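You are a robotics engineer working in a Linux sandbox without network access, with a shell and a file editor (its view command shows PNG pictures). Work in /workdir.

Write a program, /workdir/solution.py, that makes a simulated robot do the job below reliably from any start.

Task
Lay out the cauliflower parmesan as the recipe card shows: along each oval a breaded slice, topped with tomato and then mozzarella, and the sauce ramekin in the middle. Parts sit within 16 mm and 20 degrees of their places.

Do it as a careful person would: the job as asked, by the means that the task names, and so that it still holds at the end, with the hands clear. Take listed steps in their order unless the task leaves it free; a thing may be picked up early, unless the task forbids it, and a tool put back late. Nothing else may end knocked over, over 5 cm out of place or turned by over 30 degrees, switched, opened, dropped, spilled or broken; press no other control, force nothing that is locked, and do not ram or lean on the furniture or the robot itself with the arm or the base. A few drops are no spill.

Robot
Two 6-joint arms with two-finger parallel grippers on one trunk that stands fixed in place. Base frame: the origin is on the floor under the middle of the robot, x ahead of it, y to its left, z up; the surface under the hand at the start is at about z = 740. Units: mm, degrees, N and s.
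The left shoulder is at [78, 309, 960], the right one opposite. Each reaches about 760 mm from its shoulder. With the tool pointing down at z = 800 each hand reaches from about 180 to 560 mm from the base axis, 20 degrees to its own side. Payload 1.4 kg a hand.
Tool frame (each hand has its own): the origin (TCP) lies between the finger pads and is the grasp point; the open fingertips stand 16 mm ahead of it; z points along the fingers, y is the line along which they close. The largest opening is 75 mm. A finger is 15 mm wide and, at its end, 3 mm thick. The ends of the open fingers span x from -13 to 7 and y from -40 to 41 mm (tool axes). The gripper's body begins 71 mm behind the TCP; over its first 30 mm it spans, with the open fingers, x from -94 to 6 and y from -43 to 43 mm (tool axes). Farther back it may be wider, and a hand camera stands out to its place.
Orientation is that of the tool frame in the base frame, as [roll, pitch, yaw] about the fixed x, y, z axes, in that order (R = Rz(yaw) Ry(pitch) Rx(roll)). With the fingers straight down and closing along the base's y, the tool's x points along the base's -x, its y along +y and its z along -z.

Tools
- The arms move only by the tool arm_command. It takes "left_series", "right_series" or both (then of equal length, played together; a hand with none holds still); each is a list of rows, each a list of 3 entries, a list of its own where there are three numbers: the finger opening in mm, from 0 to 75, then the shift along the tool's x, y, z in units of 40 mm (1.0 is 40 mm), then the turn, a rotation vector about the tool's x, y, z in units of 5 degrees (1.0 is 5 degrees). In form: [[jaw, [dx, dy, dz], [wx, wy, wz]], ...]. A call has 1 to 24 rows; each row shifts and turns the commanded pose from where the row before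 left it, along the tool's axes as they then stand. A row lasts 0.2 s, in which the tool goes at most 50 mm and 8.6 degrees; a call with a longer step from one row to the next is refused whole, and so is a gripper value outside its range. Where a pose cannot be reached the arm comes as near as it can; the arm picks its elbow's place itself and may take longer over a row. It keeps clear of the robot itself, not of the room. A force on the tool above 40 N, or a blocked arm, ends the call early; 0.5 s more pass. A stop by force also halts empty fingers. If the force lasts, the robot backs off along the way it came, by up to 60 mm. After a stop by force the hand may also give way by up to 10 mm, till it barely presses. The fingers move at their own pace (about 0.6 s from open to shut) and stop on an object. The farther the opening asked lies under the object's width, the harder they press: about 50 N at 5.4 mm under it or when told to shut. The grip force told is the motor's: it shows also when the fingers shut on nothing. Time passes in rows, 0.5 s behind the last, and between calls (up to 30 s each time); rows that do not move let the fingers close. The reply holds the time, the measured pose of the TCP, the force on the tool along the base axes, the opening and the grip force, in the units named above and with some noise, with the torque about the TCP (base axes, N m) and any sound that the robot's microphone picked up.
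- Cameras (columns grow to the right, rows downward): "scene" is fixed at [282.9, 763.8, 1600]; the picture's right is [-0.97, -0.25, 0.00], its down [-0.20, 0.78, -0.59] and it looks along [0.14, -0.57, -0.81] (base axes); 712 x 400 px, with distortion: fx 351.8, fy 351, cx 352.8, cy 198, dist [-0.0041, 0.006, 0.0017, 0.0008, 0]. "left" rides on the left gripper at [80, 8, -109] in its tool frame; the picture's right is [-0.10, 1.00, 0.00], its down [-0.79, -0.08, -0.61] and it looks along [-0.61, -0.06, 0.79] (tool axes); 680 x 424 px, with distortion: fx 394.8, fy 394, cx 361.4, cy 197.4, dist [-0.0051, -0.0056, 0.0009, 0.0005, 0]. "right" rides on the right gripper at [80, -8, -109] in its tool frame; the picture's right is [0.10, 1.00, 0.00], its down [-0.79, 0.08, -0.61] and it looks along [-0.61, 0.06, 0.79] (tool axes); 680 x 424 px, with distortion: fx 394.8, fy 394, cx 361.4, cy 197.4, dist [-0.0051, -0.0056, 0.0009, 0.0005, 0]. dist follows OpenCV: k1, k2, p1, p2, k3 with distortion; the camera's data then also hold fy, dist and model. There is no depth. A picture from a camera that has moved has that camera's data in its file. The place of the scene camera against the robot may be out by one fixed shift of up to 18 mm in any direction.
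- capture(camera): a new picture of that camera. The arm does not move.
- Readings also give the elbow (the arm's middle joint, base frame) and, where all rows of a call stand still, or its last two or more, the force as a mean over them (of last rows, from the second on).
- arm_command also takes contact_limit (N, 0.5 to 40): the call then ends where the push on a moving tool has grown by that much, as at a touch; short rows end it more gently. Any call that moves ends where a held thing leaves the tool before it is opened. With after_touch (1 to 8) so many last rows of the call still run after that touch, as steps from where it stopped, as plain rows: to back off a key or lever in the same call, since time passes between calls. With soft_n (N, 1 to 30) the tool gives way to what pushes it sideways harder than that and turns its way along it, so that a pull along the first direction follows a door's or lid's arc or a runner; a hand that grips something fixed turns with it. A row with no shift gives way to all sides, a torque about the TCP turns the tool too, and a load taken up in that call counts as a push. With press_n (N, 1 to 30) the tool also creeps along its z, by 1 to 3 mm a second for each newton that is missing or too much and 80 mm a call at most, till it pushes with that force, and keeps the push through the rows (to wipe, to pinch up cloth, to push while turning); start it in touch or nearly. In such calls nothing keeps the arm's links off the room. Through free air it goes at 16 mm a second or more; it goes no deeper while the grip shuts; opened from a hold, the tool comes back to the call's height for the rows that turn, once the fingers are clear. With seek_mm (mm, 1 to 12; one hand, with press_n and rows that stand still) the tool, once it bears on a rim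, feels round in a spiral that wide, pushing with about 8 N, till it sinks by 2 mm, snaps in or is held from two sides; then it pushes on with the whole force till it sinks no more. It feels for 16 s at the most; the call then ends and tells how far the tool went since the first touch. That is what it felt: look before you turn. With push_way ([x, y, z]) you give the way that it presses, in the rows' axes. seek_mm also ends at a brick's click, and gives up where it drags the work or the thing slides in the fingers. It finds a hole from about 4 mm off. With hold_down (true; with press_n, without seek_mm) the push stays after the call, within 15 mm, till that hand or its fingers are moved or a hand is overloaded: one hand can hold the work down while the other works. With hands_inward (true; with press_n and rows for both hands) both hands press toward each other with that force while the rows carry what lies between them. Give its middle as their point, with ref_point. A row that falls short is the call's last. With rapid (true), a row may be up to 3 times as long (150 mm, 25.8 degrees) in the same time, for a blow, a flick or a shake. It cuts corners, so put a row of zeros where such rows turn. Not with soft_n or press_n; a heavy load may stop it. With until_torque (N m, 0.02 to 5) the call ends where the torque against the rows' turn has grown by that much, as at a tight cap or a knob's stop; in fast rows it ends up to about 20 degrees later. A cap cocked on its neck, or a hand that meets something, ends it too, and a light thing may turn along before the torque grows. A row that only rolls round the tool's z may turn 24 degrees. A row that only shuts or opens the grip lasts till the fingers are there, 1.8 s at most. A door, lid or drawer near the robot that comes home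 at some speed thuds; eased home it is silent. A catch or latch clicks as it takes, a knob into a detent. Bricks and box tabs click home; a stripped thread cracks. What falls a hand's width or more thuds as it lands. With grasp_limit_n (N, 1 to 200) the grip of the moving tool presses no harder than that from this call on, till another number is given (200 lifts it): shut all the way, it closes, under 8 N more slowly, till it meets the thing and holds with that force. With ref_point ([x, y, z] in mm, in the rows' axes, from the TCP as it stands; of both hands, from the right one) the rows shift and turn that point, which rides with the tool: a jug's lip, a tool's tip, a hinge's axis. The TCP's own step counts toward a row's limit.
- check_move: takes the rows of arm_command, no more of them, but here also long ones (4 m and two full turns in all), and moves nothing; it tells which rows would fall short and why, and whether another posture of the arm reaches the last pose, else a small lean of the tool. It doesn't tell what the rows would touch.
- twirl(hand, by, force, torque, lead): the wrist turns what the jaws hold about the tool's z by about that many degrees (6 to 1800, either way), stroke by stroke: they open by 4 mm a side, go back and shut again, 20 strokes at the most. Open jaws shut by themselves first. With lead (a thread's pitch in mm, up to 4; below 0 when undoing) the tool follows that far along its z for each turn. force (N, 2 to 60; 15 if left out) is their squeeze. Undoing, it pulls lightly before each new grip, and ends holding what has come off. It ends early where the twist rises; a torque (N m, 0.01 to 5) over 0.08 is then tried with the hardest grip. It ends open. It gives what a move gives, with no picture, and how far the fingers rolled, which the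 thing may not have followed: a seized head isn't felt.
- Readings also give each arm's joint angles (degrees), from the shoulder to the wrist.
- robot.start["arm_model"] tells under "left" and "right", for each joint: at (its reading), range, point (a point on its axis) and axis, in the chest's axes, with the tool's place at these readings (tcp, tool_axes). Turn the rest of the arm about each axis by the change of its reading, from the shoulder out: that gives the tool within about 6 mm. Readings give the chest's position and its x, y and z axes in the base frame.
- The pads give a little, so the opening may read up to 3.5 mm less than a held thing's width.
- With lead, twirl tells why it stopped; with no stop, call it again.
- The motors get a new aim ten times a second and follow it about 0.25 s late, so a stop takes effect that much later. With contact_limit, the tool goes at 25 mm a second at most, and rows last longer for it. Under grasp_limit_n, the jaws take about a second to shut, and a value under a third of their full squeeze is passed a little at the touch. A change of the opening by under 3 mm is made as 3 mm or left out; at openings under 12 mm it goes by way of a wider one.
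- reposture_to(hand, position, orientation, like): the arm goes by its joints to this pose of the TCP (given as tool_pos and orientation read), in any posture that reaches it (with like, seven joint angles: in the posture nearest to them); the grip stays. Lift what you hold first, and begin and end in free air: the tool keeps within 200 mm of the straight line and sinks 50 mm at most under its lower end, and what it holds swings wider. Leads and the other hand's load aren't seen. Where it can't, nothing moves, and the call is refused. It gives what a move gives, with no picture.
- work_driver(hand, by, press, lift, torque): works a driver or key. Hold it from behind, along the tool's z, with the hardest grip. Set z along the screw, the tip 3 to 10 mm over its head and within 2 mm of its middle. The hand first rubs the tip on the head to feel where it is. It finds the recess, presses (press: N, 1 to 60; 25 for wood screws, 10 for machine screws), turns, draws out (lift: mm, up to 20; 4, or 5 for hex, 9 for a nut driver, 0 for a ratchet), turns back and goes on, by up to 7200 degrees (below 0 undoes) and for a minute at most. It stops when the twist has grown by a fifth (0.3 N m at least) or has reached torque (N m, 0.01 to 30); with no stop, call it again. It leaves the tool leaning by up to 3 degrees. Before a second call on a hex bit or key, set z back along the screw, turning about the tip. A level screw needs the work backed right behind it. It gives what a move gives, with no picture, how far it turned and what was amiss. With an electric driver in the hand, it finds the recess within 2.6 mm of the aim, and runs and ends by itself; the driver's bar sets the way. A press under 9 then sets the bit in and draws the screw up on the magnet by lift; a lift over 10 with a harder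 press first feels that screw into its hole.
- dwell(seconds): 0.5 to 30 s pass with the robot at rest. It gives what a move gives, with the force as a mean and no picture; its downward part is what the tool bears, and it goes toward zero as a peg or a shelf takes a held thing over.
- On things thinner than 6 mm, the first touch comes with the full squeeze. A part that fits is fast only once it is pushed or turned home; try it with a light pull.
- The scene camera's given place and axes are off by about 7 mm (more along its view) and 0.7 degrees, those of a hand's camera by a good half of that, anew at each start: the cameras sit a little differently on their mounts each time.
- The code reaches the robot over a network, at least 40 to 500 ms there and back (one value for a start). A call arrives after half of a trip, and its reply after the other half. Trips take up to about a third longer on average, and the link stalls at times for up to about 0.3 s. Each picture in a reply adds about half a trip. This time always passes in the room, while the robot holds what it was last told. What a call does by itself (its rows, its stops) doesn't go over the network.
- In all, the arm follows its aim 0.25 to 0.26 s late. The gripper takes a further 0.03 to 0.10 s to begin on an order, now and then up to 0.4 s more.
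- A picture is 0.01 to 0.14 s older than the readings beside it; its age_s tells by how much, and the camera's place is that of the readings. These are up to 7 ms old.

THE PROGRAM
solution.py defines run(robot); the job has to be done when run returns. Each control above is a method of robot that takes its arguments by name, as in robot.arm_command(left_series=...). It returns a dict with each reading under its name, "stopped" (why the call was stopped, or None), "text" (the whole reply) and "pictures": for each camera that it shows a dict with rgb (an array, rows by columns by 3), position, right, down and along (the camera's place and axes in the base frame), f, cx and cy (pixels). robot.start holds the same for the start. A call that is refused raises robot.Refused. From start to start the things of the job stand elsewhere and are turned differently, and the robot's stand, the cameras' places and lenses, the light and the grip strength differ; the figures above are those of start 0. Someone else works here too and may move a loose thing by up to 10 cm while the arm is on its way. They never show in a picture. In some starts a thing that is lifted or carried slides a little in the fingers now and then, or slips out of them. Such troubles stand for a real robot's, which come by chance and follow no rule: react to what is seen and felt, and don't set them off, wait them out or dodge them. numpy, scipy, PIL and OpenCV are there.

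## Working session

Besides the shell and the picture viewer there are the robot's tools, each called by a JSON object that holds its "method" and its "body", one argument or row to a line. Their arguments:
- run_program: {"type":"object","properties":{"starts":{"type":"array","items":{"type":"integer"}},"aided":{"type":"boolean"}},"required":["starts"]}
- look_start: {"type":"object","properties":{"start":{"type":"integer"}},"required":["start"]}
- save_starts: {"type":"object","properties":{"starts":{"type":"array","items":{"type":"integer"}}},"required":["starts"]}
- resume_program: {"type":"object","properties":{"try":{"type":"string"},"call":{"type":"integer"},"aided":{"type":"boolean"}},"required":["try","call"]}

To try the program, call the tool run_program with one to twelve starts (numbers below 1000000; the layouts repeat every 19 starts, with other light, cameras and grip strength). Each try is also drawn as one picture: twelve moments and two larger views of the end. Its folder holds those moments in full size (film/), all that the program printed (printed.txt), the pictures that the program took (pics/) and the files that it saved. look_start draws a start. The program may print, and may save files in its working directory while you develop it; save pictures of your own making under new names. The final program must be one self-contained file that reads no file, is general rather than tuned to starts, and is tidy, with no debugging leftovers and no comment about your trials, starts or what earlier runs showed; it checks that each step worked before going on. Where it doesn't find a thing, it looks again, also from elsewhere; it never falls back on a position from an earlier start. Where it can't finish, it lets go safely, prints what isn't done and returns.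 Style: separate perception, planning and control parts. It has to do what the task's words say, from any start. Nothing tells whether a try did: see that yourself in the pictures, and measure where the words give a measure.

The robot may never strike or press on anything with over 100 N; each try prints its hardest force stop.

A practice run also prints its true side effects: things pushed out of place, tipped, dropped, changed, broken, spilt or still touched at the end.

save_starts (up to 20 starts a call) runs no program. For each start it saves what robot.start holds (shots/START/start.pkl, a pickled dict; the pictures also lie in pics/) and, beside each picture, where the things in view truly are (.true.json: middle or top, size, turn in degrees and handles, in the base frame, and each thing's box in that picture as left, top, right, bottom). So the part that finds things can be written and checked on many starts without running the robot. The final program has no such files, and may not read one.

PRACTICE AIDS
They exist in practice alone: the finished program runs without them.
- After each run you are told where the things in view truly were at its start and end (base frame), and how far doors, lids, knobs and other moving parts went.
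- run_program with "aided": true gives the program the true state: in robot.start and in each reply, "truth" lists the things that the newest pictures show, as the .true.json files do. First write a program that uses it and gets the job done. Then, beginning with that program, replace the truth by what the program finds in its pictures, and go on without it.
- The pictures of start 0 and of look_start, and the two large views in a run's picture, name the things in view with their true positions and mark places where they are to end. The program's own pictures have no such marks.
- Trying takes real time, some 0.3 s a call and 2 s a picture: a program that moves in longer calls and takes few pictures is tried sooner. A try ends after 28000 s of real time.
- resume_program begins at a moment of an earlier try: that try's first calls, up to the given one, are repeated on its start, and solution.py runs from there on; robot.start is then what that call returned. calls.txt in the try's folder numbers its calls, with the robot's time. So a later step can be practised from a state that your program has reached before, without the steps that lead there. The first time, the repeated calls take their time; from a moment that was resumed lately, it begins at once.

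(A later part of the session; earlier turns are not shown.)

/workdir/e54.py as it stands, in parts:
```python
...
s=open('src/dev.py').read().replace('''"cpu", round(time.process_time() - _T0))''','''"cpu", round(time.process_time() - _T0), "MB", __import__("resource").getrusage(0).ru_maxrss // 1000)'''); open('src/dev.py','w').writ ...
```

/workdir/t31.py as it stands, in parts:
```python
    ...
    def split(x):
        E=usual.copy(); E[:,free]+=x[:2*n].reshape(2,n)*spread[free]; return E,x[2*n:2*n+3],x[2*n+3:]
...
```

```bash
cd /workdir && sed -n 1480,1976p solution.py
```

```text
        if self.held and not self.holds(doubt=bool(stopped)):
            slipped, self.held, self.load = self.held, None, None
            raise Surprise(f"a {slipped.kind.name} slipped out", self.pose[:2])
        return done

    def _follow(self, goals, learn):
        """Pass through these joint angles and come to rest at the last."""
        rows, joints, command, run = [], self.joints, self.command, np.zeros(6)
        elbow_rests = (goals[:, ELBOW] == joints[ELBOW]).all()
        for goal in np.clip(goals, JOINT_LOW, JOINT_HIGH):
            step = np.where(np.abs(goal - joints) > 0.08, goal - joints, 0.0)
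            led = self._led(command, goal, step)
            if elbow_rests:
                led[ELBOW] = joints[ELBOW] + self._leads(goal)[:, ELBOW].mean()
            rows += self._rows(command, led)
            joints, command, run = joints + step, led, np.where(step * run < 0, 0, run) + step
        done = self._play(rows, command)
        if done and learn:
            miss = np.where(np.abs(run) > 1.5, np.clip(joints - self.joints, -0.5, 0.5), 0)
            self.learnt = np.clip(self.learnt + 0.25 * miss * [run < 0, run > 0], -0.6, 0.6)
        return done

    def shift(self, point, step):
        """Go straight to a point near by."""
        for _ in range(3):
            way = point - self.pose[:3]
            goals = [self.model.shifted(self.joints, share * way) for share in gently(np.linalg.norm(way) / step)[1:]]
            if self._follow(np.array(goals), learn=way[2] > 0):
                return

    def nudge(self, gap):
        """Close a small gap; a joint that is already led the right way just gets the step added."""
        step = self.model.shifted(self.joints, gap) - self.joints
        step[np.abs(step) < 0.08] = 0
        command = np.where(np.sign(step) * self.drive > 0.6, self.command + step,
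                           self._led(self.command, self.joints + step, step))
        command = np.clip(command, JOINT_LOW - 1.5, JOINT_HIGH + 1.5)
        self._play(self._rows(self.command, command), command)

    def rise(self):
        safe = travel_height(self.held and self.held.kind)
        if self.pose[2] < safe - 8:
            self.shift(at_least(self.pose, safe)[:3], 10.0)

    def travel(self, pose):
        """Go to a pose in free air. For a lower pose, go over it, with the elbow as it is to be down there."""
        self.rise()
        if self.rows_played > 120 and not self.held:
            self._tell_command()
        over = at_least(pose, travel_height(self.held and self.held.kind))
        end = self.model.shifted(self.model.joints_for(*frame(pose)), over[:3] - pose[:3])
        for _ in range(3):
            poses = sweep(self.pose, over, self.model.side, 20.0 if self.held else 30.0)
            goals = self.model.joints_for(*frame(poses))
            goals += np.linspace(self.joints - goals[0], end - goals[-1], len(goals))
            if self._follow(goals[1:], learn=True):
                return
        raise Surprise(f"the {self.hand} hand cannot reach its goal", pose[:2])

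    def line_up(self, point):
        """Come down to a point in free air, closely on the plumb line."""
        if self.pose[2] > point[2] + 8:
            self.shift(point, 10.0)
        for _ in range(3):
            gap = point - self.pose[:3]
            if np.linalg.norm(gap[:2]) < 2.5:
                break
            self.nudge(np.r_[gap[:2], max(gap[2] - 3, 0)])

    def set_down(self, point):
        """Come down the last bit, where the hand may touch; returns the gap that is left."""
        self.shift(point, 4.0)
        for _ in range(2):
            gap = point - self.pose[:3]
            if gap[2] < -8 or (gap[2] > -1.5 and np.linalg.norm(gap[:2]) < 3.5):
                break
            self.nudge(np.clip(gap, -4, [4, 4, 0]))
        return point - self.pose[:3]

    def open(self, opening):
        self.held, self.load = None, None
        for _ in range(3):
            if opening != self.jaw or self.opening < opening - 5:
                self.jaw = opening
                self._play([], self.command)

    def grip(self, part):
        """A firm part is gripped by force. A soft one is gripped by width: the force limit acts too late for it."""
        kind = part.kind
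        if kind.squash:
            for self.jaw in (kind.width - kind.squash + np.array([9.0, 5.0, 0.0])).tolist():
                self._play([], self.command, grasp_limit_n=200)
            # A stop may have left the fingers' aim where they stand; this is too near to both aims to move them.
            self.jaw = (self.jaw + min(self.opening, self.jaw + 2)) / 2
            self._play([], self.command)
        else:
            self.jaw = 0.0
            self._play([], self.command, rest=3, grasp_limit_n=kind.grip_force)
        self.held = part
        middle = at_height(part.xy, part.z + kind.height / 2)
        self.load = from_hand(middle + 1.15 * (part.body - middle), self.pose)
        if not self.holds():
            self.held, self.load = None, None
            raise Surprise(f"the fingers did not close on a {kind.name}", part.xy)

    def view(self):
        picture = self.robot.capture(camera=self.hand)["pictures"][self.hand]
        return View(picture, self.model, self.drive, self.opening, self.load)

    def park(self):
        pose = parking_pose(self.model.side)
        if np.linalg.norm(self.pose[:3] - pose[:3]) > 40:
            self.travel(pose)

# ======================================================================================
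# The job
# ======================================================================================

TABLE = np.array([440.0, 160.0]) + grid(240, 600, 40)       # what the hands can reach, and a little more
HIGH, MIDDLING, LOW = (960, 1080), (850, 1000), (825, 870)  # heights of the TCP for looking
FAINT, HALF_COVERED, FAIR, CLEAR = 0.25, 0.35, 0.5, 0.72    # scores of things


def table_near(xy):
    distances = np.linalg.norm(TABLE - xy, axis=1)
    return TABLE[distances < max(170, distances.min() + 80)]


class Scout:
    """Looks about with the hand cameras and keeps the world up to date."""

    def __init__(self, arms, world):
        self.arms, self.world = arms, world

    def use(self, hand):
        """An arm, with the other one out of its way."""
        for arm in self.arms.values():
            if arm.hand != hand:
                arm.park()
        return self.arms[hand]

    def views(self, arm, xy, z, heights, count, worth=None, like=None, until=np.inf):
        """Yield views of some points, each from another side, till all are seen as well as `until`."""
        worth = np.ones(len(xy)) if worth is None else worth
        tried, seen, holding = [], np.zeros(len(xy)), arm.held is not None
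        while len(tried) < count and seen.min() < until:
            wanted = worth * (np.maximum(1 - seen / until, 0) + 0.01)
            pose = viewpoint(self.world, arm, xy, z, wanted, heights, tried, like)
            if pose is None:
                return
            tried.append(pose)
            try:
                self.use(arm.hand).travel(pose)
            except Surprise as surprise:
                if holding:
                    raise
                print(f"Trying another viewpoint: {surprise}.")
                continue
            view = arm.view()
            seen += view.shows(at_height(xy, z))
            yield view

    def side_of(self, arm, xy):
        """The points that this arm is to look at."""
        return xy[(xy[:, 1] - 20) * arm.model.side >= -40]

    def begin(self):
        """Calibrate both arms, then find everything. A rough search first tells where the trays and tomatoes are."""
        world, calibration = self.world, Calibration(arm.model for arm in self.arms.values())
        for arm in self.arms.values():
            self.calibrate(arm, calibration)
        world.sheet = calibration.sheet
        views = self.look_over(TABLE, HIGH)
        self.find_missing(views, TABLE, find_lying, FAINT, (RAMEKIN, SLICE, TOMATO))
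        views += self.calibrate_on_tomatoes(calibration)
        for view in views:
            view.refresh()
        self.find_trays(views)
        world.sheet, world.things = calibration.sheet, []
        self.take_stock(views, TABLE)
        if world.lacks(RAW_SLICE, *RECIPE):
            self.survey()
        if len(world.trays) < 2:
            self.find_trays(self.look_over(TABLE, HIGH))

    def calibrate(self, arm, calibration):
        views = []
        for _ in range(3):
            views += self.first_sighting(arm, calibration)
            if calibration.count(arm.model):
                views += self.more_sightings(arm, calibration)
            if calibration.count(arm.model) >= 6:
                break
        else:
            raise Failure(f"the {arm.hand} camera does not find the baking sheet")
        fingers = locate_fingers(views)
        if fingers is not None:
            calibration.add_fingers(arm.model, fingers)

    def calibrate_on_tomatoes(self, calibration):
        """Carry the calibration to the side of the table where the sheet is not."""
        tomatoes = self.world.of_kind(TOMATO)
        if not tomatoes:
            return []
        views = self.look_round(np.vstack([tomato.outline[::10] for tomato in tomatoes]), 7)
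        around = np.vstack([tomato.xy + grid(24, 24, 4) for tomato in tomatoes])
        tracks = find_tracks(views, tomatoes[0], around, spread=14)
        calibration.add_landmarks([track for track in tracks if len(track) > 2])
        return views

    def first_sighting(self, arm, calibration):
        """Search for the sheet, first where it is known or likely to be."""
        sheet, views = calibration.sheet, []
        likely = table_near(sheet.xy if sheet else TABLE.mean(0))
        for view in itertools.chain(self.views(arm, likely, FLOOR_Z, HIGH, 3),
                                    self.views(arm, self.side_of(arm, TABLE), FLOOR_Z, HIGH, 6, until=1.0)):
            views.append(view)
            shown = TABLE[view.shows(at_height(TABLE, FLOOR_Z)) > 0].mean(0)
            yaws = (sheet.yaw if sheet else -45) + np.arange(-90, 90, 4.0)
            sighting = best_sighting(view, sheet_guesses(view, shown, 240, yaws), UNCALIBRATED, least=90)
            if sighting:
                calibration.add(sighting)
                break
        return views

    def more_sightings(self, arm, calibration):
        views = []
        for view in self.views(arm, calibration.sheet.place(PATTERN[::5]), FLOOR_Z, MIDDLING, 9):
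            views.append(view)
            sheet = calibration.sheet
            sighting = best_sighting(view, [sheet], UNCALIBRATED) or best_sighting(
                view, sheet_guesses(view, sheet.xy, 120, sheet.yaw + np.arange(-44, 45, 4.0)), UNCALIBRATED, least=90)
            if sighting:
                calibration.add(sighting)
        return views

    def look_over(self, area, heights):
        """Views that together show all of an area well."""
        views = []
        for arm in sorted(self.arms.values(), key=lambda arm: -abs(arm.pose[1] - parking_pose(arm.model.side)[1])):
            own = self.side_of(arm, area)
            if len(own):
                views += self.views(arm, own, FLOOR_Z, heights, 3 + len(own) // 40, until=1.3)
        return views

    def look_round(self, xy, count):
        """Near views of some points from several sides."""
        arm = self.arms["left" if xy[:, 1].mean() > 0 else "right"]
        return list(self.views(arm, xy, FLOOR_Z, (830, 960), count))

    def find_trays(self, views):
        world, trays = self.world, []
        for kinds in ((SLICE, RAW_SLICE, RAMEKIN), (TOMATO, MOZZARELLA)):
            xy = [thing.xy for thing in world.of_kind(*kinds) if world.sheet.depth(thing.xy) < 0]
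            tray = xy and (find_tray(views, np.mean(xy, 0), 40) or find_tray(views, np.mean(xy, 0), 120))
            trays += [tray] if tray else []
        world.trays = trays

    def find_missing(self, views, area, search, least, kinds=ALIKE):
        """Search the views for things that are not known; returns those that are too faint to be sure of."""
        world, faint = self.world, []
        places = np.unique(np.round((area[:, None] + grid(20, 20, 4)).reshape(-1, 2) / 4), axis=0) * 4
        for kind in kinds:
            if world.lacks(*ALIKE[kind]):
                faint += world.adopt(search(world, views, kind, places), least)
        return faint

    def take_stock(self, views, area):
        """Check the known things that the views show; returns faint things that may be missing ones."""
        world = self.world

        def search():
            lying, fallen = (self.find_missing(views, area, how, CLEAR) for how in (find_lying, find_fallen))
            return world.adopt(lying, FAIR) + fallen

        faint = search()    # first, as a thing that has fallen may cover others
        count = len(world.things)
        for thing in sorted(world.things[::-1], key=lambda thing: -thing.z):
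            if not world.above(thing) and sum(sight_of(view, thing) > 0.3 for view in views) > 1:
                found = find(views, thing, thing.xy + grid(16, 16, 4))
                if found:
                    thing.lies_at(found[0])
                elif best_pose(views, thing, [0], 6, 1.5, 2.0).score < HALF_COVERED:
                    world.things.remove(thing)
        return search() if len(world.things) < count else faint

    def follow_sheet(self, view, guess=None):
        """Take the sheet's pose from a view that shows it about where it was, or where it is guessed."""
        world = self.world
        guess = guess or world.sheet
        sighting = best_sighting(view, [guess], CALIBRATED, world.things_after(world.sheet, guess), least=35)
        if sighting:
            world.move(world.sheet, sighting.sheet(guess.yaw))
        return sighting is not None

    def check_sheet(self, views):
        """False if the views should show the sheet, but don't, not even a hand's length away."""
        sheet = self.world.sheet
        pattern = at_height(sheet.place(PATTERN[::5]), FLOOR_Z)
        shown = {view: view.shows(pattern).mean() for view in views}
        views = sorted((view for view in views if shown[view] > 0.3), key=shown.get, reverse=True)
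        return (not views or any(self.follow_sheet(view) for view in views)
                or any(self.follow_sheet(view, guess) for view in views
                       for guess in sheet_guesses(view, sheet.xy, 120, sheet.yaw + np.arange(-44, 45, 3.0))))

    def check_trays(self, views):
        for tray in self.world.trays:
            rim = at_height(tray.place(TRAY.outline), RIM_Z)
            if views and np.mean(np.max([view.shows(rim) for view in views], 0) > 0.2) > 0.75:
                found = find_tray(views, tray.xy, 20) or find_tray(views, tray.xy, 120)
                if found:
                    tray.xy, tray.yaw = found.xy, found.yaw

    def survey(self, where=None):
        """Look round a place. While something is missing, look at all the table, then closely at faint things."""
        world, faint = self.world, []
        areas = [] if where is None else [(table_near(where), MIDDLING)]
        for area, heights in areas + [(TABLE, HIGH)]:
            views = self.look_over(area, heights)
            sheet_found = self.check_sheet(views)
            self.check_trays(views)
            faint += self.take_stock(views, area)
            if sheet_found and not world.lacks(*RECIPE):
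                return
        faint = distinct(thing for thing in faint if world.lacks(thing.kind) and world.has_room_for(thing))[:3]
        if faint:
            views = [view for thing in faint for view in self.look_round(thing.outline[::3], 4)]
            self.find_missing(views, np.array([thing.xy for thing in faint]), find_fallen, FAIR)

    def confirm(self, arm, thing, like):
        """Look at a thing from near and correct its pose; a large correction needs a second view.

        The two arms disagree a little about a place, so a tray and its load are shifted along with it.
        """
        world = self.world
        pan, seen = world.pan_under(thing.xy), False
        for view in self.views(arm, thing.xy + 1.2 * (thing.outline[::3] - thing.xy), thing.top, LOW, 3, like=like):
            if pan is world.sheet:
                self.follow_sheet(view)
            for found in find_in(view, thing, thing.xy + grid(28, 28, 4))[:1]:
                as_thought = misplacement(found, thing) < 0.45 and abs(wrap(found.yaw - thing.yaw)) < 90
                if pan in world.trays and found.distance(thing) < 20:
                    world.move(pan, replace(pan, xy=pan.xy + found.xy - thing.xy))
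                thing.lies_at(found)
                if as_thought:
                    return
                seen = True
        if not seen:
            world.things.remove(thing)
            raise Surprise(f"a {thing.kind.name} is not where it was", thing.xy)

    def last_look(self, arm, part):
        """How far a part lies from where it is thought to be, seen from just over it.

        The fingers may hide it from there, so at a second try it is enough that nothing speaks against it.
        """
        view = arm.view()
        if plainness(at_height(part.xy, part.top) - view.position) < 0.3:
            return np.zeros(2)
        found = find_in(view, part, part.xy + grid(12, 12, 4), leniency=0.25 if part.kind.plain else 0.15)
        if found and misplacement(found[0], part) < 0.6:
            return found[0].xy - part.xy
        if found or sum(part.gap(pose[:2]) < 0 for pose in self.world.grips_tried) < 2:
            raise Surprise(f"a {part.kind.name} does not lie between the fingers", part.xy)
        return np.zeros(2)

    def confirm_place(self, arm, place, like):
        """Look at a place with the part in the hand; returns the place as it now is."""
        world = self.world
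        sheet, support = replace(world.sheet), world.under(place)
        if sheet.depth(place.xy) < 0:
            return place
        xy = np.vstack([(support or place).outline[::3], sheet.place(PATTERN[::10])])
        worth = np.where(np.arange(len(xy)) < len(xy) - len(PATTERN[::10]), 3.0, 1.0)
        low = travel_height(arm.held.kind)
        sheet_seen, support_seen = False, support is None
        for view in self.views(arm, xy, FLOOR_Z, (low, low + 30), 4, worth, like):
            sheet_seen = self.follow_sheet(view) or sheet_seen
            support_seen = support_seen or find_in(view, support, support.xy + grid(4, 4, 4))
            if sheet_seen and support_seen:
                return replace(place, xy=world.sheet.place(sheet.local(place.xy)),
                               yaw=place.yaw + world.sheet.yaw - sheet.yaw)
        raise Surprise(f"the place for a {place.kind.name} is not as it was", place.xy)


class Cook:
    """Brings one part after the other to its place."""

    def __init__(self, robot):
        self.robot, self.world = robot, World()
        left, right = (Arm(robot, hand) for hand in SIDES)
        left.partner, right.partner = right, left
        self.arms = {"left": left, "right": right}
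        self.scout = Scout(self.arms, self.world)
        self.transfer = None    # the latest

    def work(self):
        self.scout.begin()
        inspected, surprises, pending = False, 0, None
        for _ in range(100):
            try:
                if pending:
                    self.let_go()
                    self.scout.survey(pending.where)
                    pending = None
                transfer = next_transfer(self.world)
                if transfer:
                    inspected = False
                    self.carry_out(transfer)
                elif inspected:
                    return
                else:
                    self.scout.survey(self.world.sheet.xy)
                    inspected = True
            except Surprise as surprise:
                print(f"Looking again: {surprise}.")
                pending, surprises = surprise, surprises + 1
                if surprises > 30:
                    break
        raise Failure("too many tries")

    def carry_out(self, planned):
        world, part = self.world, planned.part
        arm = self.scout.use(planned.hand)
        self.scout.confirm(arm, part, at_least(planned.pick, TRAVEL_Z))
        self.transfer = transfer = direct_transfer(world, part, planned.place, [arm.hand])
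        if transfer.cost > planned.cost + RELAY_COST:
            return
        self.pick(arm, transfer)
        arm.rise()
        place = self.scout.confirm_place(arm, transfer.place, at_least(transfer.put, TRAVEL_Z))
        put = transfer.put + np.r_[place.xy - transfer.place.xy, 0, place.yaw - transfer.place.yaw, 0]
        self.put(arm, place, put)
        part.tries += any(misplacement(place, own) < 1 for own in places_for(world, part.kind))
        self.scout.confirm(arm, part, at_least(put, TRAVEL_Z))

    def pick(self, arm, transfer):
        """Grip a part, and correct the transfer by where the hand has it. If this fails, the part is sought anew."""
        part, hover = transfer.part, np.array([0, 0, transfer.part.kind.height + 10])
        self.world.things.remove(part)
        self.world.grips_tried.append(transfer.pick.copy())
        arm.open(transfer.opening)
        arm.travel(transfer.pick)
        arm.line_up(transfer.pick[:3] + hover)
        offset = self.scout.last_look(arm, part)
        part.xy = part.xy + offset
        transfer.pick[:2] += offset
        arm.line_up(transfer.pick[:3] + hover)
        gap = arm.set_down(transfer.pick[:3])
        if np.linalg.norm(gap) > 6:
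            raise Surprise(f"the fingers do not get down beside a {part.kind.name}", part.xy)
        transfer.pick[2] -= gap[2]
        transfer.put[2] -= gap[2]
        arm.grip(part)

    def put(self, arm, place, pose):
        part = arm.held
        arm.travel(pose)
        arm.line_up(pose[:3] + [0, 0, 16])
        arm.set_down(pose[:3] - [0, 0, 0.5])
        part.lies_at(place)
        self.world.things.append(part)
        arm.open(self.transfer.opening)
        arm.rise()

    def let_go(self):
        """Empty the hands and lift them; a part that is still held goes back where it was taken."""
        for arm in self.arms.values():
            if arm.held:
                self.put(arm, arm.held, self.transfer.pick)
            elif self.transfer and self.transfer.hand == arm.hand:
                arm.open(self.transfer.opening)
            arm.rise()

    def finish(self):
        """Take the hands clear and tell what is left undone."""
        for _ in range(3):
            try:
                self.let_go()
                for arm in self.arms.values():
                    arm.park()
                break
            except (Surprise, self.robot.Refused) as trouble:
                print(f"The hands are not clear yet: {trouble}.")
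        undone = [f"{len(places)} x {kind.name}" for kind in RECIPE
                  for places in [open_work(self.world, kind)[1] if self.world.sheet else range(kind.count)] if places]
        print("Not in place: " + ", ".join(undone) + "." if undone else "All parts are in place.")


def run(robot):
    cook = Cook(robot)
    try:
        cook.work()
    except (Failure, Surprise, robot.Refused) as trouble:
        print(f"Stopping: {trouble}.")
    finally:
        cook.finish()
```

{"method": "run_program", "body": {
  "starts": [67,68,69,70,71,72]
}}

```text
start 67: the program ran to its end; ended at 1109 s after 459 calls; force stops 0; side effects: none; picture: runs/030_start67/film.png
truly, at the start (base frame, mm): lined baking sheet middle [338.0, 144.0, 747.0], turned -96.0 degrees; breaded cauliflower slice middle [274.0, 521.0, 753.0], turned -89.0 degrees; tomato slice middle [247.0, -191.0, 749.0], turned -94.0 degrees; vegan mozzarella slice middle [252.0, -118.0, 749.0], turned -94.0 degrees; breaded cauliflower slice middle [269.0, 404.0, 753.0], turned 84.0 degrees; tomato slice middle [352.0, -124.0, 749.0], turned -44.0 degrees; breaded cauliflower slice middle [374.0, 517.0, 753.0], turned 91.0 degrees; tomato slice middle [343.0, -270.0, 749.0], turned 6.0 degrees; vegan mozzarella slice middle [347.0, -197.0, 749.0], turned -94.0 degrees; breaded cauliflower slice middle [369.0, 399.0, 753.0], turned -96.0 degrees; tomato slice middle [447.0, -203.0, 749.0], turned 56.0 degrees; vegan mozzarella slice middle [443.0, -276.0, 749.0], turned -94.0 degrees; sauce ramekin middle [474.0, 393.0, 762.0], turned -93.0 degrees; topping tray middle [347.0, -197.0, 747.0], turned -94.0 degrees; cauliflower tray middle [377.0, 458.0, 747.0],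 turned -93.0 degrees; unbreaded cauliflower slice middle [478.0, 505.0, 752.0], turned -85.0 degrees
truly, at the end (base frame, mm): lined baking sheet middle [338.0, 144.0, 747.0], turned -96.0 degrees; breaded cauliflower slice middle [296.0, 239.0, 753.0], turned -97.0 degrees; tomato slice middle [298.0, 236.0, 767.0], turned -150.0 degrees; vegan mozzarella slice middle [298.0, 237.0, 778.0], turned -51.0 degrees; breaded cauliflower slice middle [278.0, 58.0, 753.0], turned -95.0 degrees; tomato slice middle [395.0, 228.0, 767.0], turned -1.0 degrees; vegan mozzarella slice middle [283.0, 62.0, 778.0], turned -160.0 degrees; breaded cauliflower slice middle [379.0, 51.0, 753.0], turned -98.0 degrees; tomato slice middle [279.0, 61.0, 767.0], turned 20.0 degrees; vegan mozzarella slice middle [397.0, 228.0, 778.0], turned -49.0 degrees; breaded cauliflower slice middle [396.0, 229.0, 753.0], turned -97.0 degrees; tomato slice middle [381.0, 54.0, 767.0], turned 100.0 degrees; vegan mozzarella slice middle [381.0, 53.0, 778.0], turned -91.0 degrees; sauce ramekin middle [336.0, 145.0, 762.0], turned -123.0 degrees; cauliflower tray middle [377.0, 458.0, 747.0], turned -93.0 degrees; topping tray middle [348.0, -197.0, 747.0], turned -94.0 degrees
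All parts are in place.

start 68: the program ran to its end; ended at 1193 s after 477 calls; force stops 0; side effects: none; picture: runs/030_start68/film.png
truly, at the start (base frame, mm): lined baking sheet middle [398.0, 208.0, 747.0], turned -95.0 degrees; breaded cauliflower slice middle [316.0, 576.0, 753.0], turned -88.0 degrees; tomato slice middle [287.0, -128.0, 749.0], turned -88.0 degrees; vegan mozzarella slice middle [284.0, -55.0, 749.0], turned -88.0 degrees; breaded cauliflower slice middle [312.0, 458.0, 753.0], turned 85.0 degrees; tomato slice middle [384.0, -51.0, 749.0], turned -38.0 degrees; vegan mozzarella slice middle [289.0, -200.0, 749.0], turned -88.0 degrees; breaded cauliflower slice middle [417.0, 572.0, 753.0], turned 92.0 degrees; tomato slice middle [389.0, -197.0, 749.0], turned 12.0 degrees; vegan mozzarella slice middle [387.0, -124.0, 749.0], turned -88.0 degrees; breaded cauliflower slice middle [412.0, 454.0, 753.0], turned -95.0 degrees; tomato slice middle [487.0, -121.0, 749.0], turned 62.0 degrees; vegan mozzarella slice middle [489.0, -194.0, 749.0], turned -88.0 degrees; sauce ramekin middle [517.0, 449.0, 762.0], turned -92.0 degrees; topping tray middle [387.0, -124.0, 747.0], turned -88.0 degrees; cauliflower tray middle [419.0, 513.0, 747.0], turned -92.0 degrees
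truly, at the end (base frame, mm): lined baking sheet middle [398.0, 208.0, 747.0], turned -95.0 degrees; breaded cauliflower slice middle [354.0, 300.0, 753.0], turned -96.0 degrees; tomato slice middle [354.0, 299.0, 767.0], turned -24.0 degrees; vegan mozzarella slice middle [356.0, 301.0, 778.0], turned -33.0 degrees; breaded cauliflower slice middle [341.0, 125.0, 753.0], turned -97.0 degrees; tomato slice middle [455.0, 293.0, 767.0], turned -1.0 degrees; vegan mozzarella slice middle [341.0, 125.0, 778.0], turned -92.0 degrees; breaded cauliflower slice middle [439.0, 118.0, 753.0], turned -92.0 degrees; tomato slice middle [344.0, 127.0, 767.0], turned 18.0 degrees; vegan mozzarella slice middle [451.0, 292.0, 778.0], turned -42.0 degrees; breaded cauliflower slice middle [457.0, 293.0, 753.0], turned -97.0 degrees; tomato slice middle [440.0, 116.0, 767.0], turned 87.0 degrees; vegan mozzarella slice middle [443.0, 120.0, 778.0], turned -92.0 degrees; sauce ramekin middle [397.0, 209.0, 762.0], turned -112.0 degrees; cauliflower tray middle [419.0, 513.0, 747.0], turned -92.0 degrees; unbreaded cauliflower slice middle [521.0, 561.0, 752.0], turned -84.0 degrees
Looking again: a tomato slice does not lie between the fingers.
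All parts are in place.

start 69: the program ran to its end; ended at 1120 s after 443 calls; force stops 0; side effects: none; picture: runs/030_start69/film.png
truly, at the start (base frame, mm): lined baking sheet middle [419.0, 174.0, 747.0], turned -103.0 degrees; breaded cauliflower slice middle [310.0, 584.0, 753.0], turned -92.0 degrees; tomato slice middle [285.0, -139.0, 749.0], turned -90.0 degrees; vegan mozzarella slice middle [285.0, -66.0, 749.0], turned -90.0 degrees; breaded cauliflower slice middle [297.0, 466.0, 753.0], turned 81.0 degrees; tomato slice middle [385.0, -66.0, 749.0], turned -40.0 degrees; vegan mozzarella slice middle [286.0, -212.0, 749.0], turned -90.0 degrees; breaded cauliflower slice middle [410.0, 572.0, 753.0], turned 88.0 degrees; tomato slice middle [386.0, -212.0, 749.0], turned 10.0 degrees; vegan mozzarella slice middle [385.0, -139.0, 749.0], turned -90.0 degrees; breaded cauliflower slice middle [397.0, 455.0, 753.0], turned -99.0 degrees; tomato slice middle [485.0, -138.0, 749.0], turned 60.0 degrees; vegan mozzarella slice middle [486.0, -211.0, 749.0], turned -90.0 degrees; sauce ramekin middle [501.0, 442.0, 762.0], turned -96.0 degrees; cauliflower tray middle [408.0, 513.0, 747.0], turned -96.0 degrees; topping tray middle [385.0, -139.0, 747.0], turned -90.0 degrees
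truly, at the end (base frame, mm): lined baking sheet middle [419.0, 174.0, 747.0], turned -103.0 degrees; breaded cauliflower slice middle [392.0, 273.0, 753.0], turned -104.0 degrees; tomato slice middle [391.0, 272.0, 767.0], turned -23.0 degrees; vegan mozzarella slice middle [391.0, 271.0, 778.0], turned -23.0 degrees; breaded cauliflower slice middle [352.0, 96.0, 753.0], turned -104.0 degrees; tomato slice middle [485.0, 248.0, 767.0], turned 18.0 degrees; vegan mozzarella slice middle [351.0, 104.0, 778.0], turned -92.0 degrees; breaded cauliflower slice middle [447.0, 76.0, 753.0], turned -104.0 degrees; tomato slice middle [351.0, 98.0, 767.0], turned 18.0 degrees; vegan mozzarella slice middle [490.0, 246.0, 778.0], turned -42.0 degrees; breaded cauliflower slice middle [489.0, 248.0, 753.0], turned -106.0 degrees; tomato slice middle [448.0, 78.0, 767.0], turned 88.0 degrees; vegan mozzarella slice middle [448.0, 78.0, 778.0], turned -83.0 degrees; sauce ramekin middle [421.0, 172.0, 762.0], turned -126.0 degrees; cauliflower tray middle [408.0, 513.0, 747.0], turned -96.0 degrees; topping tray middle [385.0, -139.0, 747.0], turned -90.0 degrees
All parts are in place.

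start 70: the program ran to its end; ended at 1234 s after 548 calls; force stops 0; side effects: none; picture: runs/030_start70/film.png
truly, at the start (base frame, mm): lined baking sheet middle [508.0, 123.0, 747.0], turned -78.0 degrees; breaded cauliflower slice middle [397.0, 529.0, 753.0], turned -92.0 degrees; tomato slice middle [389.0, -199.0, 749.0], turned -89.0 degrees; vegan mozzarella slice middle [387.0, -126.0, 749.0], turned -89.0 degrees; breaded cauliflower slice middle [386.0, 411.0, 753.0], turned 81.0 degrees; tomato slice middle [487.0, -123.0, 749.0], turned -39.0 degrees; vegan mozzarella slice middle [390.0, -272.0, 749.0], turned -89.0 degrees; breaded cauliflower slice middle [497.0, 519.0, 753.0], turned 88.0 degrees; tomato slice middle [490.0, -269.0, 749.0], turned 11.0 degrees; vegan mozzarella slice middle [489.0, -196.0, 749.0], turned -89.0 degrees; breaded cauliflower slice middle [485.0, 402.0, 753.0], turned -99.0 degrees; tomato slice middle [589.0, -194.0, 749.0], turned 61.0 degrees; vegan mozzarella slice middle [590.0, -267.0, 749.0], turned -89.0 degrees; sauce ramekin middle [590.0, 390.0, 762.0], turned -96.0 degrees; cauliflower tray middle [496.0, 460.0, 747.0], turned -96.0 degrees; unbreaded cauliflower slice middle [600.0, 502.0, 752.0], turned -88.0 degrees
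truly, at the end (base frame, mm): lined baking sheet middle [508.0, 123.0, 747.0], turned -78.0 degrees; breaded cauliflower slice middle [538.0, 219.0, 753.0], turned -80.0 degrees; tomato slice middle [444.0, 200.0, 767.0], turned -47.0 degrees; vegan mozzarella slice middle [539.0, 219.0, 778.0], turned -47.0 degrees; breaded cauliflower slice middle [475.0, 25.0, 753.0], turned -77.0 degrees; tomato slice middle [539.0, 220.0, 767.0], turned 0.0 degrees; vegan mozzarella slice middle [480.0, 31.0, 778.0], turned -87.0 degrees; breaded cauliflower slice middle [575.0, 44.0, 753.0], turned -79.0 degrees; tomato slice middle [479.0, 28.0, 767.0], turned 1.0 degrees; vegan mozzarella slice middle [442.0, 198.0, 778.0], turned -48.0 degrees; breaded cauliflower slice middle [439.0, 197.0, 753.0], turned -74.0 degrees; tomato slice middle [577.0, 49.0, 767.0], turned 29.0 degrees; vegan mozzarella slice middle [579.0, 50.0, 778.0], turned -17.0 degrees; sauce ramekin middle [506.0, 122.0, 762.0], turned -125.0 degrees; cauliflower tray middle [496.0, 460.0, 747.0], turned -96.0 degrees; topping tray middle [489.0, -196.0, 747.0], turned -89.0 degrees
Looking again: a tomato slice does not lie between the fingers.
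Looking again: a tomato slice slipped out.
Looking again: the fingers did not close on a tomato slice.
All parts are in place.

start 71: the program ran to its end; ended at 1133 s after 439 calls; force stops 0; side effects: none; picture: runs/030_start71/film.png
truly, at the start (base frame, mm): lined baking sheet middle [489.0, 231.0, 747.0], turned -83.0 degrees; breaded cauliflower slice middle [342.0, 612.0, 753.0], turned -88.0 degrees; tomato slice middle [341.0, -114.0, 749.0], turned -93.0 degrees; vegan mozzarella slice middle [345.0, -41.0, 749.0], turned -93.0 degrees; breaded cauliflower slice middle [337.0, 494.0, 753.0], turned 85.0 degrees; tomato slice middle [445.0, -46.0, 749.0], turned -43.0 degrees; vegan mozzarella slice middle [338.0, -186.0, 749.0], turned -93.0 degrees; breaded cauliflower slice middle [442.0, 608.0, 753.0], turned 92.0 degrees; tomato slice middle [438.0, -191.0, 749.0], turned 7.0 degrees; vegan mozzarella slice middle [441.0, -118.0, 749.0], turned -93.0 degrees; breaded cauliflower slice middle [437.0, 490.0, 753.0], turned -95.0 degrees; tomato slice middle [541.0, -123.0, 749.0], turned 57.0 degrees; vegan mozzarella slice middle [538.0, -196.0, 749.0], turned -93.0 degrees; sauce ramekin middle [542.0, 485.0, 762.0], turned -92.0 degrees; topping tray middle [441.0, -118.0, 747.0], turned -93.0 degrees; cauliflower tray middle [444.0, 549.0, 747.0], turned -92.0 degrees
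truly, at the end (base frame, mm): lined baking sheet middle [489.0, 231.0, 747.0], turned -83.0 degrees; breaded cauliflower slice middle [427.0, 312.0, 753.0], turned -86.0 degrees; tomato slice middle [432.0, 313.0, 767.0], turned 5.0 degrees; vegan mozzarella slice middle [430.0, 313.0, 778.0], turned -35.0 degrees; breaded cauliflower slice middle [450.0, 134.0, 753.0], turned -82.0 degrees; tomato slice middle [530.0, 324.0, 767.0], turned 25.0 degrees; vegan mozzarella slice middle [551.0, 148.0, 778.0], turned -45.0 degrees; breaded cauliflower slice middle [549.0, 148.0, 753.0], turned -86.0 degrees; tomato slice middle [545.0, 150.0, 767.0], turned 55.0 degrees; vegan mozzarella slice middle [527.0, 324.0, 778.0], turned -31.0 degrees; breaded cauliflower slice middle [526.0, 325.0, 753.0], turned -84.0 degrees; tomato slice middle [446.0, 134.0, 767.0], turned 85.0 degrees; vegan mozzarella slice middle [451.0, 140.0, 778.0], turned -85.0 degrees; sauce ramekin middle [490.0, 230.0, 762.0], turned -122.0 degrees; cauliflower tray middle [444.0, 549.0, 747.0], turned -92.0 degrees; unbreaded cauliflower slice middle [546.0, 597.0, 752.0], turned -84.0 degrees
All parts are in place.

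start 72: the program ran to its end; ended at 1177 s after 490 calls; force stops 0; side effects: none; picture: runs/030_start72/film.png
truly, at the start (base frame, mm): lined baking sheet middle [403.0, 109.0, 747.0], turned -88.0 degrees; breaded cauliflower slice middle [237.0, 487.0, 753.0], turned -76.0 degrees; tomato slice middle [236.0, -210.0, 749.0], turned -90.0 degrees; vegan mozzarella slice middle [236.0, -137.0, 749.0], turned -90.0 degrees; breaded cauliflower slice middle [258.0, 371.0, 753.0], turned 97.0 degrees; tomato slice middle [336.0, -136.0, 749.0], turned -40.0 degrees; vegan mozzarella slice middle [236.0, -283.0, 749.0], turned -90.0 degrees; breaded cauliflower slice middle [336.0, 505.0, 753.0], turned 104.0 degrees; tomato slice middle [336.0, -282.0, 749.0], turned 10.0 degrees; vegan mozzarella slice middle [336.0, -209.0, 749.0], turned -90.0 degrees; breaded cauliflower slice middle [356.0, 389.0, 753.0], turned -83.0 degrees; tomato slice middle [436.0, -209.0, 749.0], turned 60.0 degrees; vegan mozzarella slice middle [436.0, -282.0, 749.0], turned -90.0 degrees; sauce ramekin middle [460.0, 406.0, 762.0], turned -80.0 degrees; cauliflower tray middle [351.0, 448.0, 747.0], turned -80.0 degrees; topping tray middle [336.0, -209.0, 747.0], turned -90.0 degrees
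truly, at the end (base frame, mm): lined baking sheet middle [403.0, 109.0, 747.0], turned -88.0 degrees; breaded cauliflower slice middle [350.0, 194.0, 753.0], turned -88.0 degrees; tomato slice middle [357.0, 21.0, 767.0], turned 22.0 degrees; vegan mozzarella slice middle [345.0, 193.0, 778.0], turned -96.0 degrees; breaded cauliflower slice middle [357.0, 18.0, 753.0], turned -89.0 degrees; tomato slice middle [450.0, 199.0, 767.0], turned 4.0 degrees; vegan mozzarella slice middle [358.0, 18.0, 778.0], turned -166.0 degrees; breaded cauliflower slice middle [453.0, 195.0, 753.0], turned -90.0 degrees; tomato slice middle [457.0, 24.0, 767.0], turned 3.0 degrees; vegan mozzarella slice middle [448.0, 200.0, 778.0], turned -48.0 degrees; breaded cauliflower slice middle [455.0, 22.0, 753.0], turned -87.0 degrees; tomato slice middle [346.0, 191.0, 767.0], turned 113.0 degrees; vegan mozzarella slice middle [458.0, 25.0, 778.0], turned -86.0 degrees; sauce ramekin middle [404.0, 112.0, 762.0], turned -121.0 degrees; cauliflower tray middle [351.0, 448.0, 747.0], turned -80.0 degrees; unbreaded cauliflower slice middle [440.0, 516.0, 752.0], turned -72.0 degrees
All parts are in place.
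```

```bash
cd /workdir && ls runs/030_start70 runs/030_start70/film | head -40; cat > judge.py <<'EOF'
import sys,numpy as np
# each line: start | sheet x y yaw | 4 slices x y yaw | 4 tomatoes x y | 4 mozz x y | ramekin x y
def judge(line):
    p=[np.array(s.split(),float) for s in line.split('|')]
    sx,sy,a=p[1]; c,s=np.cos(np.radians(a)),np.sin(np.radians(a)); R=np.array([[c,-s],[s,c]])
    ov=np.array([(88,50),(88,-50),(-88,50),(-88,-50)])@R.T+[sx,sy]
    out=[]
    for arr in (p[2].reshape(4,3),p[3].reshape(4,2),p[4].reshape(4,2)):
        d=np.linalg.norm(arr[:,None,:2]-ov,axis=2); assert len(set(d.argmin(1)))==4; out.append(d.min(1).max())
    turn=np.abs((p[2].reshape(4,3)[:,2]-a+90)%180-90).max()
    print(int(p[0][0]),'slice %.1f mm %.0f deg, tomato %.1f, mozz %.1f, ramekin %.1f'%(out[0],turn,out[1],out[2],np.linalg.norm(p[5]-[sx,sy])))
for l in sys.stdin:
    if l.strip(): judge(l)
EOF
python judge.py <<'EOF'
67|338 144 -96|296 239 -97 278 58 -95 379 51 -98 396 229 -97|298 236 395 228 279 61 381 54|298 237 283 62 397 228 381 53|336 145
68|398 208 -95|354 300 -96 341 125 -97 439 118 -92 457 293 -97|354 299 455 293 344 127 440 116|356 301 341 125 451 292 443 120|397 209
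69|419 174 -103|392 273 -104 352 96 -104 447 76 -104 489 248 -106|391 272 485 248 351 98 448 78|391 271 351 104 490 246 448 78|421 172
70|508 123 -78|538 219 -80 475 25 -77 575 44 -79 439 197 -74|444 200 539 220 479 28 577 49|539 219 480 31 442 198 579 50|506 122
71|489 231 -83|427 312 -86 450 134 -82 549 148 -86 526 325 -84|432 313 530 324 545 150 446 134|430 313 551 148 527 324 451 140|490 230
72|403 109 -88|350 194 -88 357 18 -89 453 195 -90 455 22 -87|357 21 450 199 457 24 346 191|345 193 358 18 448 200 458 25|404 112
EOF
```

```text
runs/030_start70:
calls.txt
film
film.png
pics
printed.txt
solution.py

runs/030_start70/film:
00_0s.png
01_47s.png
02_89s.png
03_142s.png
04_203s.png
05_294s.png
06_384s.png
07_532s.png
08_741s.png
09_917s.png
10_1073s.png
11_1234s.png
67 slice 3.9 mm 2 deg, tomato 3.7, mozz 3.9, ramekin 2.2
68 slice 2.3 mm 3 deg, tomato 4.2, mozz 4.9, ramekin 1.4
69 slice 3.8 mm 3 deg, tomato 2.6, mozz 4.5, ramekin 2.8
70 slice 3.3 mm 4 deg, tomato 3.5, mozz 5.2, ramekin 2.2
71 slice 3.6 mm 3 deg, tomato 5.4, mozz 2.6, ramekin 1.4
72 slice 4.8 mm 2 deg, tomato 5.8, mozz 5.4, ramekin 3.2
```

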